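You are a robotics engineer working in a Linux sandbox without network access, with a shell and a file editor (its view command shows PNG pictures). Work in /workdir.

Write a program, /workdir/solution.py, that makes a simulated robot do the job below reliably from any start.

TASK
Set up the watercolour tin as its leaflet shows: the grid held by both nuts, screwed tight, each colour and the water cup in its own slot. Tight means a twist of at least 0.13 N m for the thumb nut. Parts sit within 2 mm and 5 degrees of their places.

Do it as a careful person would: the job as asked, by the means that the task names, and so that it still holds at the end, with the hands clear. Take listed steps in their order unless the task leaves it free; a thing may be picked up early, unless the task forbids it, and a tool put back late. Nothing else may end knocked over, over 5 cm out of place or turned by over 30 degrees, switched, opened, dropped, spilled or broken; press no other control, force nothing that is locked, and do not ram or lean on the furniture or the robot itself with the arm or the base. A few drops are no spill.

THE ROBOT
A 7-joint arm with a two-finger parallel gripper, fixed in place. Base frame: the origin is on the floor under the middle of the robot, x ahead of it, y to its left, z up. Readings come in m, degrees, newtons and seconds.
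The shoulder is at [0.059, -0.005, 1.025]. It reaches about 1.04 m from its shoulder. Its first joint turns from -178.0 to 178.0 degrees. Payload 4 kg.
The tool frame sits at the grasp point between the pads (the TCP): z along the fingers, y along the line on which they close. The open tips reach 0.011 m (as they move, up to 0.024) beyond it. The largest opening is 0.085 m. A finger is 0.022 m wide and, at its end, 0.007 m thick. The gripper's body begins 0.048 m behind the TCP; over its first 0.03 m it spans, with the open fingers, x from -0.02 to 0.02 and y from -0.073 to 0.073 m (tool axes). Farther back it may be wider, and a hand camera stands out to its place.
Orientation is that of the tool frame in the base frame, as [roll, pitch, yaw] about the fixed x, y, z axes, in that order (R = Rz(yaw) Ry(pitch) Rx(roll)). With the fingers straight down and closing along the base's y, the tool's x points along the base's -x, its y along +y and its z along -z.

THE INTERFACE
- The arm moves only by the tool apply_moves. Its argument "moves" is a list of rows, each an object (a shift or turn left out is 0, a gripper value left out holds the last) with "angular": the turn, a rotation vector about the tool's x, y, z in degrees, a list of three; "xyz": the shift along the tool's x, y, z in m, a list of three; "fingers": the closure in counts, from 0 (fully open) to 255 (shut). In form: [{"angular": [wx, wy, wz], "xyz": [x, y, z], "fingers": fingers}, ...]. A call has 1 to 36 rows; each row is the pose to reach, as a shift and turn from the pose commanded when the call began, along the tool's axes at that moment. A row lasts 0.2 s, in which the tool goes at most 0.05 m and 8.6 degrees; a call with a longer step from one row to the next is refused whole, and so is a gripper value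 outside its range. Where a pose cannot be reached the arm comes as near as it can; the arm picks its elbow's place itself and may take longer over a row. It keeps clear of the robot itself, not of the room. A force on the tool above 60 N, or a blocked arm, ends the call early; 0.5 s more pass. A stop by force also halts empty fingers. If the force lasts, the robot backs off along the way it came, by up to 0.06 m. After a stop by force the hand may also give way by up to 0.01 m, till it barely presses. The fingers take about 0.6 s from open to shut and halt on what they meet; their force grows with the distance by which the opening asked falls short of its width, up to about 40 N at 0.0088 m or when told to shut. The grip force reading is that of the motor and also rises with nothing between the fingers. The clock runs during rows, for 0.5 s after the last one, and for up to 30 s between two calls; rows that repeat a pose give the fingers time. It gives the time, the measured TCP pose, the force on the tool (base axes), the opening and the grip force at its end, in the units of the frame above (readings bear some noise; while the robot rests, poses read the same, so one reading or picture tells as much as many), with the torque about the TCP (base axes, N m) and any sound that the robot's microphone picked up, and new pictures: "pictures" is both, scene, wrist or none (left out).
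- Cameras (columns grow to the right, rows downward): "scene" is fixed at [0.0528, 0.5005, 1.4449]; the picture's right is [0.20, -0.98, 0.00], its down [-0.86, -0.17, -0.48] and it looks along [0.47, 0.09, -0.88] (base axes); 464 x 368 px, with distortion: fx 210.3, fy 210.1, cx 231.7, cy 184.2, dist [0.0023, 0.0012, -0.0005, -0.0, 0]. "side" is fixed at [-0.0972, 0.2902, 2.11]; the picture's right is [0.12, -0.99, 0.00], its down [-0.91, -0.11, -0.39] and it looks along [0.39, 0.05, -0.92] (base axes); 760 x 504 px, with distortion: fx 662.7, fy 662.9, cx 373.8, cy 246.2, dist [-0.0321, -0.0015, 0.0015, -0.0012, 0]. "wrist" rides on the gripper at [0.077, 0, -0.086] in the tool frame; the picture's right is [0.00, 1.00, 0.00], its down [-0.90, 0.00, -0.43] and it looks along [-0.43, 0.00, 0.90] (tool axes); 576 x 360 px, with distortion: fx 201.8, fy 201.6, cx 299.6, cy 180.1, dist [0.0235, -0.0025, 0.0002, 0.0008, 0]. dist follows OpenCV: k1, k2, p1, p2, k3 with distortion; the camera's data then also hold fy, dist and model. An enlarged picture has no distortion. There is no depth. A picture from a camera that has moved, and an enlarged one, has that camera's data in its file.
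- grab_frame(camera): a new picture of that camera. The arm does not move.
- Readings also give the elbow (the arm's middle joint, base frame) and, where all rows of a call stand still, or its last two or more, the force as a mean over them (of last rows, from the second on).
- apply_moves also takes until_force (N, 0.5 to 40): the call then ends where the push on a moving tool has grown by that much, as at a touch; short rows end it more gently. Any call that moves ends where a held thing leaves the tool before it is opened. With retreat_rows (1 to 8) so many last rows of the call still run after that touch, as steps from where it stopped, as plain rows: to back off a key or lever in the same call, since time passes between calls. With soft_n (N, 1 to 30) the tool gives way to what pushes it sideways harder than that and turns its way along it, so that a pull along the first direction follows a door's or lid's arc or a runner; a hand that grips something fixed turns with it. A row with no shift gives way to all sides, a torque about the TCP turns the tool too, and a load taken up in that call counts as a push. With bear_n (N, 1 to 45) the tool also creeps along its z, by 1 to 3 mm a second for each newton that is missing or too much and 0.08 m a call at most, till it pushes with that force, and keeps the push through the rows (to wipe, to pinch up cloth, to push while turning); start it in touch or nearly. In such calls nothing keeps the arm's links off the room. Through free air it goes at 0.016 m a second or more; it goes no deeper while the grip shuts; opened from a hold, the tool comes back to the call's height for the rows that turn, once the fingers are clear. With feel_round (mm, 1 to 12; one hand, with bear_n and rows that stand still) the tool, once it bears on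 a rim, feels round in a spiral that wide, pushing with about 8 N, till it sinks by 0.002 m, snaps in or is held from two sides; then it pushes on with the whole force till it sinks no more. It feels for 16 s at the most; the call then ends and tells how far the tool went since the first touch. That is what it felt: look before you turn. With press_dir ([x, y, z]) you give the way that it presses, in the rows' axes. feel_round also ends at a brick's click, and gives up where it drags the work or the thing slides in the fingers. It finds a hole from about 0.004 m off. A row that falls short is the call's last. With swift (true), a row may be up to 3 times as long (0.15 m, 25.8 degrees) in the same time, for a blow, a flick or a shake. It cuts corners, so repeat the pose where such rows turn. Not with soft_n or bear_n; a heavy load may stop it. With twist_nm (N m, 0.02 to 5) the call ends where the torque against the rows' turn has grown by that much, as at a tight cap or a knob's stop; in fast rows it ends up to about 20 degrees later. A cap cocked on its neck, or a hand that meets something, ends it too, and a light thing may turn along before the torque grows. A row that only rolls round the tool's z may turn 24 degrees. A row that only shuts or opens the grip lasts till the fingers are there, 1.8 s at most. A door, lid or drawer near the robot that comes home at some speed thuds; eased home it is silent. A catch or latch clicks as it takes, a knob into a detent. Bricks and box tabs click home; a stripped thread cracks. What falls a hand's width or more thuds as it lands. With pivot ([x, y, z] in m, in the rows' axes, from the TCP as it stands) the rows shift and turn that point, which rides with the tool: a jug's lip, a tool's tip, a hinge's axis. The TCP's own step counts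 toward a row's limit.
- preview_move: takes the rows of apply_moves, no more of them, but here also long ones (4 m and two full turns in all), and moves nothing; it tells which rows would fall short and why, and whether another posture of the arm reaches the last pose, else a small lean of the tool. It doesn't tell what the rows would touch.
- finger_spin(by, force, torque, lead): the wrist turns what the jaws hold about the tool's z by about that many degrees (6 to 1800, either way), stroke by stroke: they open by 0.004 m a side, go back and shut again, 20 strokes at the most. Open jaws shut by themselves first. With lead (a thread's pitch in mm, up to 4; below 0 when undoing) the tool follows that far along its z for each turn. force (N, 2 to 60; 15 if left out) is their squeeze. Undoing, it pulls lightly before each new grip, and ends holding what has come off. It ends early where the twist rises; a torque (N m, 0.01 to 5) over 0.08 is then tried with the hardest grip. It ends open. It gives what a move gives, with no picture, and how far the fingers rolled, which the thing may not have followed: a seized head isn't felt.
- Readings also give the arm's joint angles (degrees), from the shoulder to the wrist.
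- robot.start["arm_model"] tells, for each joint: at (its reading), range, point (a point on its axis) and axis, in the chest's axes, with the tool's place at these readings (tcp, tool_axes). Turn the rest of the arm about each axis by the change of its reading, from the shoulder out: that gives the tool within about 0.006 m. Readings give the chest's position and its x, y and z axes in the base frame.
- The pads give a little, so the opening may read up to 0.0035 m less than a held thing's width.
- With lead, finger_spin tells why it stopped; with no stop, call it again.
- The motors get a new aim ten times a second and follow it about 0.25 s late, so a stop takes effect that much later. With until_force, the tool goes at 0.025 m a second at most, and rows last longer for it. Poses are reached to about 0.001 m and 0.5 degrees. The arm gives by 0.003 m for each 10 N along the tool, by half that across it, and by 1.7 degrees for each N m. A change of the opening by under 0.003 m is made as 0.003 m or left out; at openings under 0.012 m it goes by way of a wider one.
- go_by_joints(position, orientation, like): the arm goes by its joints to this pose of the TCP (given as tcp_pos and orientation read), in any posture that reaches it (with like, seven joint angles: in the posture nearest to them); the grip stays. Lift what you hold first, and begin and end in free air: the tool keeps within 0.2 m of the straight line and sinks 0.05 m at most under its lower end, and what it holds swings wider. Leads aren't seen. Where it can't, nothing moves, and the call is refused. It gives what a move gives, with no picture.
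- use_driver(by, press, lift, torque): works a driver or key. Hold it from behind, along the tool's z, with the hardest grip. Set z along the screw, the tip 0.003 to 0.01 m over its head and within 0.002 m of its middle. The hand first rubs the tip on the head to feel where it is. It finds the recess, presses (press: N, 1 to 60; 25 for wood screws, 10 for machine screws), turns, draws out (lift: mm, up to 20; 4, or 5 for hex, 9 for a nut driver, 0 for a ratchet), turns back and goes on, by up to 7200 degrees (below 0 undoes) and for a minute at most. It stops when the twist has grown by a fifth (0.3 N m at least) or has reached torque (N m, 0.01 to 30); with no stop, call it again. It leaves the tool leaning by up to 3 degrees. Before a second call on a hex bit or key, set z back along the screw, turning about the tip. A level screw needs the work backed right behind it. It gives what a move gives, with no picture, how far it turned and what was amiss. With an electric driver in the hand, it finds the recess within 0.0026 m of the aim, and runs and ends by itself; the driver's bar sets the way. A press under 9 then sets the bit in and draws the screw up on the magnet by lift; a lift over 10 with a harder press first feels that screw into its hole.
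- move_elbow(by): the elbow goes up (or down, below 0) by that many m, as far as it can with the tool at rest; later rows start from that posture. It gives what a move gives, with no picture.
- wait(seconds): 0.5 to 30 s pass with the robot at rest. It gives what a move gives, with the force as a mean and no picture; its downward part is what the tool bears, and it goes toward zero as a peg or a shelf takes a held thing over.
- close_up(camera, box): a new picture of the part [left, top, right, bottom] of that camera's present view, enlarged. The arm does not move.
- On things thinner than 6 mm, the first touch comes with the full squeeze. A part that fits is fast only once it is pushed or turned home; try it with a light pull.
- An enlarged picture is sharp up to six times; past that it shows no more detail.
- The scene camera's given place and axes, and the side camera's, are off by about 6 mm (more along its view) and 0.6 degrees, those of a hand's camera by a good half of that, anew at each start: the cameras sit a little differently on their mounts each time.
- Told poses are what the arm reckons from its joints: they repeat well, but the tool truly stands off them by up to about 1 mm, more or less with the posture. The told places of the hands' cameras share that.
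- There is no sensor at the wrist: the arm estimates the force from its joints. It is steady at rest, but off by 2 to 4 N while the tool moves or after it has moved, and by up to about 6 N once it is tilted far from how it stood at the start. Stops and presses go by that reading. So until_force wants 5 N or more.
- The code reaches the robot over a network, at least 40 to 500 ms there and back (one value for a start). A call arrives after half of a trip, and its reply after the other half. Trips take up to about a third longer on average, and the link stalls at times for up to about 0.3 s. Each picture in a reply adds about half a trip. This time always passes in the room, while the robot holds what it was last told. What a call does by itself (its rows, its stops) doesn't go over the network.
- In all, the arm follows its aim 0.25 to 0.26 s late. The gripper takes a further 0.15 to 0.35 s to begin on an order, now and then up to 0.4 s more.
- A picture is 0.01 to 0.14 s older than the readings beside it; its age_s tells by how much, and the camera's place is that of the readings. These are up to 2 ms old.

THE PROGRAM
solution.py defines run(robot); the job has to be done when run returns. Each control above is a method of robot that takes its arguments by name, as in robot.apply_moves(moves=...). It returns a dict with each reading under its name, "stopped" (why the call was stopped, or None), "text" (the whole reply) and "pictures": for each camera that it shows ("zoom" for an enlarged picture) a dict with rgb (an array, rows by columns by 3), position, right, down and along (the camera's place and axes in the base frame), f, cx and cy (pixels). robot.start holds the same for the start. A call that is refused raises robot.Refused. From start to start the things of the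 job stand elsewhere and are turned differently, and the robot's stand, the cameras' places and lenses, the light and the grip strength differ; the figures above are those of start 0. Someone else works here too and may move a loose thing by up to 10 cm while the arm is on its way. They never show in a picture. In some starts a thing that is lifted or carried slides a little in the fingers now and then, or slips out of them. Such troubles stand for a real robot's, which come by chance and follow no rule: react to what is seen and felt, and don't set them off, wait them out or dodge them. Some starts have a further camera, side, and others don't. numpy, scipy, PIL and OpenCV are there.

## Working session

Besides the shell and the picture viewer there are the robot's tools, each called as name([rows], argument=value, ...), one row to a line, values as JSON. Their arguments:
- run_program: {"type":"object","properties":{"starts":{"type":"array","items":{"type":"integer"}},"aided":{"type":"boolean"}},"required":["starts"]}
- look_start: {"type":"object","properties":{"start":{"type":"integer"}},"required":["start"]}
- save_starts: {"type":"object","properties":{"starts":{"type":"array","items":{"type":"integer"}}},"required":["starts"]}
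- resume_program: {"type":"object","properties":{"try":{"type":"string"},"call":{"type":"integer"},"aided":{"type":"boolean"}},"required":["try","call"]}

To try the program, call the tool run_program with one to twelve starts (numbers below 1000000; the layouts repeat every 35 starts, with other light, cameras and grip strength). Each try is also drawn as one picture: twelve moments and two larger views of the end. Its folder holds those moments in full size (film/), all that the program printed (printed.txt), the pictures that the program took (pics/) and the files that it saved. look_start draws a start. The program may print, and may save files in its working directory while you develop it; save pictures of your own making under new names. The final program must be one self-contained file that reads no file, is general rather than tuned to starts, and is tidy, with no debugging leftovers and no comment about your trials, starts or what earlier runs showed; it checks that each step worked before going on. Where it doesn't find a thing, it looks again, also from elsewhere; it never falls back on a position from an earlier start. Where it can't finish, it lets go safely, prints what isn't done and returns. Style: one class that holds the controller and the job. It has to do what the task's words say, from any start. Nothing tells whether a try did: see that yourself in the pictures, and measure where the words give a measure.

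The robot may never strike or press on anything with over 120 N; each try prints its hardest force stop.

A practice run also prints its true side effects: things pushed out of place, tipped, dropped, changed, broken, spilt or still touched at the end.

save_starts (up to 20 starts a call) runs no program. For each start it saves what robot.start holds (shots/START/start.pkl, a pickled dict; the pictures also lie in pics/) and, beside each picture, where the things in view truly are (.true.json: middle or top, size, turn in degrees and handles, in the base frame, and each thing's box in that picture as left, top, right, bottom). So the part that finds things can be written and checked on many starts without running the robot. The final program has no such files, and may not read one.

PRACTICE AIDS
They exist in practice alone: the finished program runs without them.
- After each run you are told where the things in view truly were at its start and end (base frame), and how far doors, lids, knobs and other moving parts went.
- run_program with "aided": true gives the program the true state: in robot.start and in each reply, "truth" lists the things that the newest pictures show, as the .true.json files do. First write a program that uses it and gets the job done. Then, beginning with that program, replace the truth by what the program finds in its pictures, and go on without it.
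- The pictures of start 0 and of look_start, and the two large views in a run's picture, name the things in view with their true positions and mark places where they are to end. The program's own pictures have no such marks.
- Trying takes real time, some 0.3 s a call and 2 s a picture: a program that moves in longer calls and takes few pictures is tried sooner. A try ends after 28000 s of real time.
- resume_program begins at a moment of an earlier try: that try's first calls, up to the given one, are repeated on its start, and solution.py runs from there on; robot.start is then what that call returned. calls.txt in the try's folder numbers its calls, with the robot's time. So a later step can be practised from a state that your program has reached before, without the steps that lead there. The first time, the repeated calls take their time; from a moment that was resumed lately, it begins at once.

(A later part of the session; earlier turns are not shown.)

run_program(starts=[2,4,8,9,13,17,20,28], aided=true)

```text
start 2: the program ran to its end; ended at 834 s after 323 calls; force stops 0; side effects: none; picture: runs/017_start2/film.png
truly, at the start (base frame, m): studio paint tin middle [0.445, 0.418, 0.749], turned -48.0 degrees; pan grid middle [0.217, 0.641, 0.76], turned -40.0 degrees; water cup middle [0.023, 0.584, 0.754], turned -50.0 degrees; yellow paint pan middle [0.612, 0.146, 0.757], turned 71.0 degrees; orange paint pan middle [0.761, 0.064, 0.748], turned -130.0 degrees; red paint pan middle [0.743, 0.104, 0.751], turned 165.0 degrees; pink paint pan middle [0.575, 0.292, 0.757], turned 33.0 degrees; purple paint pan middle [0.542, 0.143, 0.757], turned -45.0 degrees; blue paint pan middle [0.721, 0.221, 0.757], turned -79.0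 degrees; teal paint pan middle [0.59, 0.072, 0.757], turned 26.0 degrees; green paint pan middle [0.315, 0.319, 0.748], turned 154.0 degrees; brown paint pan middle [0.7, 0.162, 0.757], turned -53.0 degrees; black paint pan middle [0.656, 0.088, 0.757], turned 53.0 degrees; thumb nut middle [0.062, 0.531, 0.747], turned 70.0 degrees; thumb nut middle [0.233, 0.393, 0.747], turned -94.0 degrees; pan board middle [0.624, 0.191, 0.744], turned -45.0 degrees
truly, at the end (base frame, m): studio paint tin middle [0.445, 0.416, 0.749], turned -48.0 degrees; pan grid middle [0.445, 0.417, 0.755], turned -48.0 degrees; water cup middle [0.445, 0.417, 0.758], turned 133.0 degrees; yellow paint pan middle [0.424, 0.491, 0.752], turned 132.0 degrees; orange paint pan middle [0.447, 0.466, 0.752], turned -48.0 degrees; red paint pan middle [0.47, 0.44, 0.752], turned -48.0 degrees; pink paint pan middle [0.493, 0.415, 0.752], turned -48.0 degrees; purple paint pan middle [0.516, 0.39, 0.752], turned -48.0 degrees; blue paint pan middle [0.373, 0.444, 0.752], turned -48.0 degrees; teal paint pan middle [0.396, 0.419, 0.752], turned -48.0 degrees; green paint pan middle [0.418, 0.393, 0.752], turned 132.0 degrees; brown paint pan middle [0.441, 0.368, 0.752], turned -48.0 degrees; black paint pan middle [0.465, 0.343, 0.752], turned 133.0 degrees; thumb nut middle [0.517, 0.337, 0.757], turned 11.0 degrees; thumb nut middle [0.372, 0.496, 0.757], turned -120.0 degrees; watercolour tin leaflet middle [0.61, 0.593, 0.873], turned -41.0 degrees
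The tin is set up.
13 parts, worst 1.9 mm | sim 831 s, real 964 s, cpu 45 s

start 4: the program ran to its end; ended at 1155 s after 435 calls; force stops 0; side effects: none; picture: runs/017_start4/film.png
truly, at the start (base frame, m): studio paint tin middle [0.372, 0.42, 0.749], turned -56.0 degrees; pan grid middle [0.152, 0.639, 0.76], turned -45.0 degrees; water cup middle [-0.042, 0.601, 0.751], turned 126.0 degrees; yellow paint pan middle [0.319, 0.226, 0.748], turned -134.0 degrees; orange paint pan middle [0.65, 0.092, 0.753], turned -102.0 degrees; red paint pan middle [0.36, 0.186, 0.748], turned -169.0 degrees; pink paint pan middle [0.526, 0.308, 0.757], turned -20.0 degrees; purple paint pan middle [0.684, 0.208, 0.757], turned 47.0 degrees; blue paint pan middle [0.458, 0.23, 0.757], turned -30.0 degrees; teal paint pan middle [0.549, 0.028, 0.757], turned -173.0 degrees; green paint pan middle [0.535, 0.238, 0.757], turned 67.0 degrees; brown paint pan middle [0.63, 0.162, 0.757], turned -53.0 degrees; black paint pan middle [0.261, 0.315, 0.748], turned -119.0 degrees; thumb nut middle [0.039, 0.509, 0.747], turned 63.0 degrees; thumb nut middle [0.164, 0.386, 0.747], turned 33.0 degrees; grid board middle [0.129, 0.615, 0.744], turned -45.0 degrees
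truly, at the end (base frame, m): studio paint tin middle [0.372, 0.418, 0.749], turned -56.0 degrees; pan grid middle [0.372, 0.418, 0.755], turned -57.0 degrees; water cup middle [0.373, 0.418, 0.758], turned -57.0 degrees; yellow paint pan middle [0.364, 0.495, 0.752], turned -57.0 degrees; orange paint pan middle [0.383, 0.466, 0.752], turned -57.0 degrees; red paint pan middle [0.401, 0.438, 0.752], turned 123.0 degrees; pink paint pan middle [0.42, 0.409, 0.752], turned -57.0 degrees; purple paint pan middle [0.439, 0.381, 0.752], turned 122.0 degrees; blue paint pan middle [0.306, 0.456, 0.752], turned -57.0 degrees; teal paint pan middle [0.325, 0.428, 0.752], turned 123.0 degrees; green paint pan middle [0.343, 0.399, 0.752], turned 123.0 degrees; brown paint pan middle [0.362, 0.371, 0.752], turned -57.0 degrees; black paint pan middle [0.381, 0.343, 0.752], turned -57.0 degrees; thumb nut middle [0.432, 0.329, 0.757], turned 34.0 degrees; thumb nut middle [0.312, 0.508, 0.757], turned 58.0 degrees; watercolour tin leaflet middle [0.552, 0.571, 0.873], turned -45.0 degrees
Setback at the grid: the grid slipped out of the fingers.
Setback at the left nut: the nut is not where it was.
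Setback at the right nut: the nut slipped out of the fingers.
The tin is set up.
13 parts, worst 1.8 mm | sim 1149 s, real 1439 s, cpu 104 s

start 8: the program ran to its end; ended at 1101 s after 377 calls; force stops 0; side effects: none; picture: runs/017_start8/film.png
truly, at the start (base frame, m): studio paint tin middle [0.404, 0.453, 0.749], turned -45.0 degrees; pan grid middle [0.183, 0.682, 0.76], turned -41.0 degrees; water cup middle [0.059, 0.592, 0.759], turned 33.0 degrees; yellow paint pan middle [0.285, 0.378, 0.748], turned -45.0 degrees; orange paint pan middle [0.683, 0.368, 0.751], turned -101.0 degrees; red paint pan middle [0.33, 0.297, 0.748], turned 116.0 degrees; pink paint pan middle [0.594, 0.293, 0.757], turned -114.0 degrees; purple paint pan middle [0.363, 0.224, 0.748], turned -142.0 degrees; blue paint pan middle [0.5, 0.121, 0.755], turned -91.0 degrees; teal paint pan middle [0.52, 0.261, 0.757], turned -65.0 degrees; green paint pan middle [0.75, 0.166, 0.748], turned 166.0 degrees; brown paint pan middle [0.665, 0.204, 0.757], turned -55.0 degrees; black paint pan middle [0.767, 0.254, 0.755], turned -99.0 degrees; thumb nut middle [0.16, 0.506, 0.75], turned -35.0 degrees; thumb nut middle [0.255, 0.41, 0.747], turned 34.0 degrees; pan board middle [0.589, 0.236, 0.744], turned -47.0 degrees
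truly, at the end (base frame, m): studio paint tin middle [0.405, 0.452, 0.749], turned -45.0 degrees; pan grid middle [0.404, 0.452, 0.755], turned -45.0 degrees; water cup middle [0.404, 0.452, 0.758], turned -46.0 degrees; yellow paint pan middle [0.381, 0.525, 0.752], turned -45.0 degrees; orange paint pan middle [0.405, 0.501, 0.752], turned -45.0 degrees; red paint pan middle [0.429, 0.477, 0.752], turned 135.0 degrees; pink paint pan middle [0.453, 0.452, 0.752], turned -45.0 degrees; purple paint pan middle [0.477, 0.428, 0.752], turned 135.0 degrees; blue paint pan middle [0.332, 0.476, 0.752], turned -45.0 degrees; teal paint pan middle [0.356, 0.452, 0.752], turned -45.0 degrees; green paint pan middle [0.38, 0.428, 0.752], turned 135.0 degrees; brown paint pan middle [0.403, 0.404, 0.752], turned -45.0 degrees; black paint pan middle [0.428, 0.379, 0.752], turned -45.0 degrees; thumb nut middle [0.481, 0.376, 0.757], turned -138.0 degrees; thumb nut middle [0.329, 0.529, 0.757], turned 51.0 degrees; pan board middle [0.589, 0.236, 0.744], turned -47.0 degrees
Setback at the purple pan: the fingers missed the pan.
The tin is set up.
13 parts, worst 1.6 mm | sim 1090 s, real 1262 s, cpu 61 s

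start 9: the program ran to its end; ended at 799 s after 292 calls; force stops 0; side effects: none; picture: runs/017_start9/film.png
truly, at the start (base frame, m): studio paint tin middle [0.44, 0.417, 0.749], turned -45.0 degrees; pan grid middle [0.236, 0.64, 0.76], turned -49.0 degrees; water cup middle [0.054, 0.567, 0.754], turned -63.0 degrees; yellow paint pan middle [0.608, 0.371, 0.751], turned 143.0 degrees; orange paint pan middle [0.75, 0.228, 0.757], turned 136.0 degrees; red paint pan middle [0.459, 0.563, 0.748], turned -138.0 degrees; pink paint pan middle [0.64, -0.015, 0.748], turned -88.0 degrees; purple paint pan middle [0.523, 0.504, 0.748], turned -126.0 degrees; blue paint pan middle [0.458, 0.171, 0.757], turned 5.0 degrees; teal paint pan middle [0.531, 0.258, 0.757], turned 135.0 degrees; green paint pan middle [0.755, 0.12, 0.748], turned -168.0 degrees; brown paint pan middle [0.7, 0.162, 0.757], turned -53.0 degrees; black paint pan middle [0.362, 0.296, 0.748], turned -93.0 degrees; thumb nut middle [0.165, 0.59, 0.756], turned 46.0 degrees; thumb nut middle [0.144, 0.462, 0.747], turned -36.0 degrees; grid board middle [0.211, 0.618, 0.744], turned -49.0 degrees
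truly, at the end (base frame, m): studio paint tin middle [0.439, 0.418, 0.749], turned -45.0 degrees; pan grid middle [0.439, 0.418, 0.755], turned -45.0 degrees; water cup middle [0.054, 0.567, 0.754], turned -63.0 degrees; yellow paint pan middle [0.609, 0.372, 0.751], turned 134.0 degrees; orange paint pan middle [0.75, 0.228, 0.757], turned 136.0 degrees; red paint pan middle [0.459, 0.563, 0.748], turned -138.0 degrees; pink paint pan middle [0.64, -0.015, 0.748], turned -88.0 degrees; purple paint pan middle [0.523, 0.504, 0.748], turned -126.0 degrees; blue paint pan middle [0.458, 0.171, 0.757], turned 5.0 degrees; teal paint pan middle [0.531, 0.258, 0.757], turned 135.0 degrees; green paint pan middle [0.755, 0.12, 0.748], turned -168.0 degrees; brown paint pan middle [0.7, 0.162, 0.757], turned -53.0 degrees; black paint pan middle [0.362, 0.296, 0.748], turned -93.0 degrees; thumb nut middle [0.363, 0.495, 0.757], turned 44.0 degrees; thumb nut middle [0.515, 0.342, 0.757], turned -45.0 degrees; watercolour tin leaflet middle [0.646, 0.581, 0.873], turned -48.0 degrees
Setback at the yellow pan: the fingers missed the pan.
Setback at the yellow pan: the fingers missed the pan.
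Setback at the yellow pan: the fingers missed the pan.
Setback at the yellow pan: the fingers missed the pan.
Setback at the yellow pan: the fingers missed the pan.
Setback at the yellow pan: the fingers missed the pan.
Not done: yellow pan, orange pan, red pan, pink pan, purple pan, blue pan, teal pan, green pan, brown pan, black pan, water cup
13 parts, worst 459.7 mm | sim 799 s, real 982 s, cpu 94 s

start 13: the program ran to its end; ended at 1038 s after 375 calls; force stops 0; side effects: none; picture: runs/017_start13/film.png
truly, at the start (base frame, m): studio paint tin middle [0.433, 0.418, 0.749], turned -49.0 degrees; pan grid middle [0.223, 0.643, 0.76], turned -44.0 degrees; water cup middle [0.065, 0.559, 0.751], turned 148.0 degrees; yellow paint pan middle [0.542, 0.183, 0.757], turned 99.0 degrees; orange paint pan middle [0.765, 0.048, 0.748], turned 111.0 degrees; red paint pan middle [0.587, 0.269, 0.757], turned -85.0 degrees; pink paint pan middle [0.745, 0.202, 0.757], turned 129.0 degrees; purple paint pan middle [0.557, 0.078, 0.757], turned -13.0 degrees; blue paint pan middle [0.627, 0.354, 0.757], turned -84.0 degrees; teal paint pan middle [0.75, 0.32, 0.748], turned -116.0 degrees; green paint pan middle [0.39, 0.258, 0.748], turned 76.0 degrees; brown paint pan middle [0.7, 0.162, 0.757], turned -53.0 degrees; black paint pan middle [0.615, 0.014, 0.757], turned 154.0 degrees; thumb nut middle [0.196, 0.453, 0.747], turned -46.0 degrees; thumb nut middle [0.248, 0.384, 0.747], turned 165.0 degrees; pan board middle [0.624, 0.191, 0.744], turned -45.0 degrees
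truly, at the end (base frame, m): studio paint tin middle [0.431, 0.419, 0.749], turned -49.0 degrees; pan grid middle [0.431, 0.419, 0.755], turned -49.0 degrees; water cup middle [0.431, 0.419, 0.758], turned 131.0 degrees; yellow paint pan middle [0.412, 0.493, 0.752], turned 131.0 degrees; orange paint pan middle [0.435, 0.468, 0.752], turned 131.0 degrees; red paint pan middle [0.457, 0.442, 0.752], turned -49.0 degrees; pink paint pan middle [0.48, 0.417, 0.752], turned 131.0 degrees; purple paint pan middle [0.502, 0.391, 0.752], turned -50.0 degrees; blue paint pan middle [0.36, 0.448, 0.752], turned -49.0 degrees; teal paint pan middle [0.382, 0.422, 0.752], turned -49.0 degrees; green paint pan middle [0.405, 0.396, 0.752], turned 131.0 degrees; brown paint pan middle [0.427, 0.371, 0.752], turned -49.0 degrees; black paint pan middle [0.45, 0.345, 0.752], turned 130.0 degrees; thumb nut middle [0.503, 0.338, 0.757], turned -76.0 degrees; thumb nut middle [0.36, 0.5, 0.757], turned 136.0 degrees; watercolour tin leaflet middle [0.596, 0.61, 0.873], turned -40.0 degrees
Setback at the orange pan: the fingers missed the pan.
The tin is set up.
13 parts, worst 1.3 mm | sim 1030 s, real 1285 s, cpu 62 s

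start 17: the program ran to its end; ended at 1109 s after 458 calls; force stops 0; side effects: none; picture: runs/017_start17/film.png
truly, at the start (base frame, m): studio paint tin middle [0.44, 0.346, 0.749], turned -45.0 degrees; pan grid middle [0.225, 0.572, 0.76], turned -42.0 degrees; water cup middle [0.029, 0.524, 0.754], turned 128.0 degrees; yellow paint pan middle [0.773, 0.287, 0.748], turned -180.0 degrees; orange paint pan middle [0.605, 0.163, 0.757], turned 4.0 degrees; red paint pan middle [0.78, 0.147, 0.757], turned 132.0 degrees; pink paint pan middle [0.345, 0.21, 0.748], turned 67.0 degrees; purple paint pan middle [0.772, 0.025, 0.748], turned 5.0 degrees; blue paint pan middle [0.541, 0.137, 0.757], turned -50.0 degrees; teal paint pan middle [0.593, 0.079, 0.757], turned -17.0 degrees; green paint pan middle [0.673, 0.207, 0.757], turned -48.0 degrees; brown paint pan middle [0.703, 0.081, 0.757], turned -48.0 degrees; black paint pan middle [0.465, 0.087, 0.757], turned 123.0 degrees; thumb nut middle [0.173, 0.421, 0.75], turned -38.0 degrees; thumb nut middle [0.306, 0.26, 0.747], turned 141.0 degrees; grid board middle [0.202, 0.547, 0.744], turned -42.0 degrees
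truly, at the end (base frame, m): studio paint tin middle [0.44, 0.347, 0.749], turned -45.0 degrees; pan grid middle [0.44, 0.348, 0.755], turned -45.0 degrees; water cup middle [0.441, 0.348, 0.758], turned -46.0 degrees; yellow paint pan middle [0.417, 0.421, 0.752], turned 135.0 degrees; orange paint pan middle [0.441, 0.397, 0.752], turned -45.0 degrees; red paint pan middle [0.464, 0.372, 0.752], turned 135.0 degrees; pink paint pan middle [0.489, 0.349, 0.752], turned 135.0 degrees; purple paint pan middle [0.513, 0.323, 0.752], turned -45.0 degrees; blue paint pan middle [0.368, 0.372, 0.752], turned -45.0 degrees; teal paint pan middle [0.391, 0.348, 0.752], turned -45.0 degrees; green paint pan middle [0.415, 0.323, 0.752], turned -45.0 degrees; brown paint pan middle [0.439, 0.299, 0.752], turned -45.0 degrees; black paint pan middle [0.463, 0.275, 0.752], turned 135.0 degrees; thumb nut middle [0.516, 0.271, 0.757], turned -97.0 degrees; thumb nut middle [0.364, 0.424, 0.757], turned 153.0 degrees; pan board middle [0.624, 0.103, 0.744], turned -40.0 degrees
Setback at the right nut: the fingers met something above the nut.
Setback at the right nut: the right nut is not on its stud.
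Setback at the yellow pan: the pan slipped out of the fingers.
The tin is set up.
13 parts, worst 1.9 mm | sim 1104 s, real 1400 s, cpu 104 s

start 20: the program ran to its end; ended at 935 s after 369 calls; force stops 0; side effects: none; picture: runs/017_start20/film.png
truly, at the start (base frame, m): studio paint tin middle [0.397, 0.384, 0.749], turned -41.0 degrees; pan grid middle [0.187, 0.603, 0.76], turned -45.0 degrees; water cup middle [0.002, 0.634, 0.76], turned -172.0 degrees; yellow paint pan middle [0.757, 0.14, 0.754], turned -84.0 degrees; orange paint pan middle [0.506, 0.202, 0.757], turned 138.0 degrees; red paint pan middle [0.237, 0.356, 0.748], turned 4.0 degrees; pink paint pan middle [0.489, 0.05, 0.754], turned 86.0 degrees; purple paint pan middle [0.665, 0.264, 0.757], turned 163.0 degrees; blue paint pan middle [0.332, 0.2, 0.748], turned -12.0 degrees; teal paint pan middle [0.58, 0.387, 0.748], turned 132.0 degrees; green paint pan middle [0.72, 0.094, 0.751], turned -26.0 degrees; brown paint pan middle [0.665, 0.126, 0.757], turned -53.0 degrees; black paint pan middle [0.631, 0.086, 0.757], turned -93.0 degrees; thumb nut middle [0.071, 0.578, 0.756], turned -158.0 degrees; thumb nut middle [0.107, 0.485, 0.752], turned 146.0 degrees; pan board middle [0.588, 0.156, 0.744], turned -45.0 degrees
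truly, at the end (base frame, m): studio paint tin middle [0.396, 0.385, 0.749], turned -41.0 degrees; pan grid middle [0.396, 0.385, 0.755], turned -41.0 degrees; water cup middle [0.396, 0.385, 0.758], turned 139.0 degrees; yellow paint pan middle [0.367, 0.456, 0.752], turned -41.0 degrees; orange paint pan middle [0.393, 0.434, 0.752], turned 139.0 degrees; red paint pan middle [0.42, 0.411, 0.752], turned -41.0 degrees; pink paint pan middle [0.444, 0.389, 0.752], turned 139.0 degrees; purple paint pan middle [0.471, 0.366, 0.752], turned 139.0 degrees; blue paint pan middle [0.322, 0.404, 0.752], turned -41.0 degrees; teal paint pan middle [0.347, 0.381, 0.752], turned 139.0 degrees; green paint pan middle [0.373, 0.358, 0.752], turned 139.0 degrees; brown paint pan middle [0.399, 0.336, 0.752], turned -41.0 degrees; black paint pan middle [0.424, 0.314, 0.752], turned -41.0 degrees; thumb nut middle [0.478, 0.314, 0.757], turned 162.0 degrees; thumb nut middle [0.315, 0.455, 0.757], turned 132.0 degrees; pan board middle [0.588, 0.156, 0.744], turned -45.0 degrees
The tin is set up.
13 parts, worst 1.2 mm | sim 931 s, real 1131 s, cpu 52 s

start 28: the program ran to its end; ended at 1268 s after 506 calls; force stops 0; side effects: none; picture: runs/017_start28/film.png
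truly, at the start (base frame, m): studio paint tin middle [0.475, 0.311, 0.749], turned -45.0 degrees; pan grid middle [0.265, 0.526, 0.76], turned -48.0 degrees; water cup middle [0.094, 0.658, 0.754], turned 110.0 degrees; yellow paint pan middle [0.87, 0.208, 0.748], turned -179.0 degrees; orange paint pan middle [0.376, 0.226, 0.748], turned -33.0 degrees; red paint pan middle [0.782, -0.01, 0.748], turned -7.0 degrees; pink paint pan middle [0.765, 0.122, 0.757], turned 79.0 degrees; purple paint pan middle [0.611, -0.091, 0.748], turned 137.0 degrees; blue paint pan middle [0.637, 0.07, 0.757], turned 106.0 degrees; teal paint pan middle [0.68, 0.306, 0.748], turned 60.0 degrees; green paint pan middle [0.56, 0.179, 0.751], turned 55.0 degrees; brown paint pan middle [0.736, 0.056, 0.757], turned -53.0 degrees; black paint pan middle [0.571, 0.053, 0.757], turned -12.0 degrees; thumb nut middle [0.118, 0.463, 0.75], turned -45.0 degrees; thumb nut middle [0.254, 0.293, 0.747], turned -130.0 degrees; pan board middle [0.659, 0.085, 0.744], turned -45.0 degrees
truly, at the end (base frame, m): studio paint tin middle [0.475, 0.312, 0.749], turned -45.0 degrees; pan grid middle [0.475, 0.313, 0.755], turned -45.0 degrees; water cup middle [0.094, 0.658, 0.754], turned 110.0 degrees; yellow paint pan middle [0.87, 0.208, 0.748], turned -179.0 degrees; orange paint pan middle [0.376, 0.226, 0.748], turned -33.0 degrees; red paint pan middle [0.782, -0.01, 0.748], turned -7.0 degrees; pink paint pan middle [0.765, 0.122, 0.757], turned 79.0 degrees; purple paint pan middle [0.611, -0.091, 0.748], turned 137.0 degrees; blue paint pan middle [0.637, 0.07, 0.757], turned 106.0 degrees; teal paint pan middle [0.68, 0.306, 0.748], turned 60.0 degrees; green paint pan middle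 [0.56, 0.179, 0.751], turned 55.0 degrees; brown paint pan middle [0.736, 0.056, 0.757], turned -53.0 degrees; black paint pan middle [0.571, 0.053, 0.757], turned -12.0 degrees; thumb nut middle [0.118, 0.463, 0.75], turned -45.0 degrees; thumb nut middle [0.399, 0.389, 0.757], turned -132.0 degrees; grid board middle [0.24, 0.504, 0.744], turned -48.0 degrees
Setback at the left nut: the left nut sits askew in the fingers.
Setback at the right nut: the right nut could not be taken upright.
Setback at the right nut: the right nut could not be taken upright.
Setback at the right nut: the right nut could not be taken upright.
Setback at the right nut: the right nut could not be taken upright.
Setback at the right nut: the right nut could not be taken upright.
Setback at the right nut: the right nut could not be taken upright.
Not done: right nut, yellow pan, orange pan, red pan, pink pan, purple pan, blue pan, teal pan, green pan, brown pan, black pan, water cup
13 parts, worst 514.7 mm | sim 1268 s, real 1447 s, cpu 182 s
```

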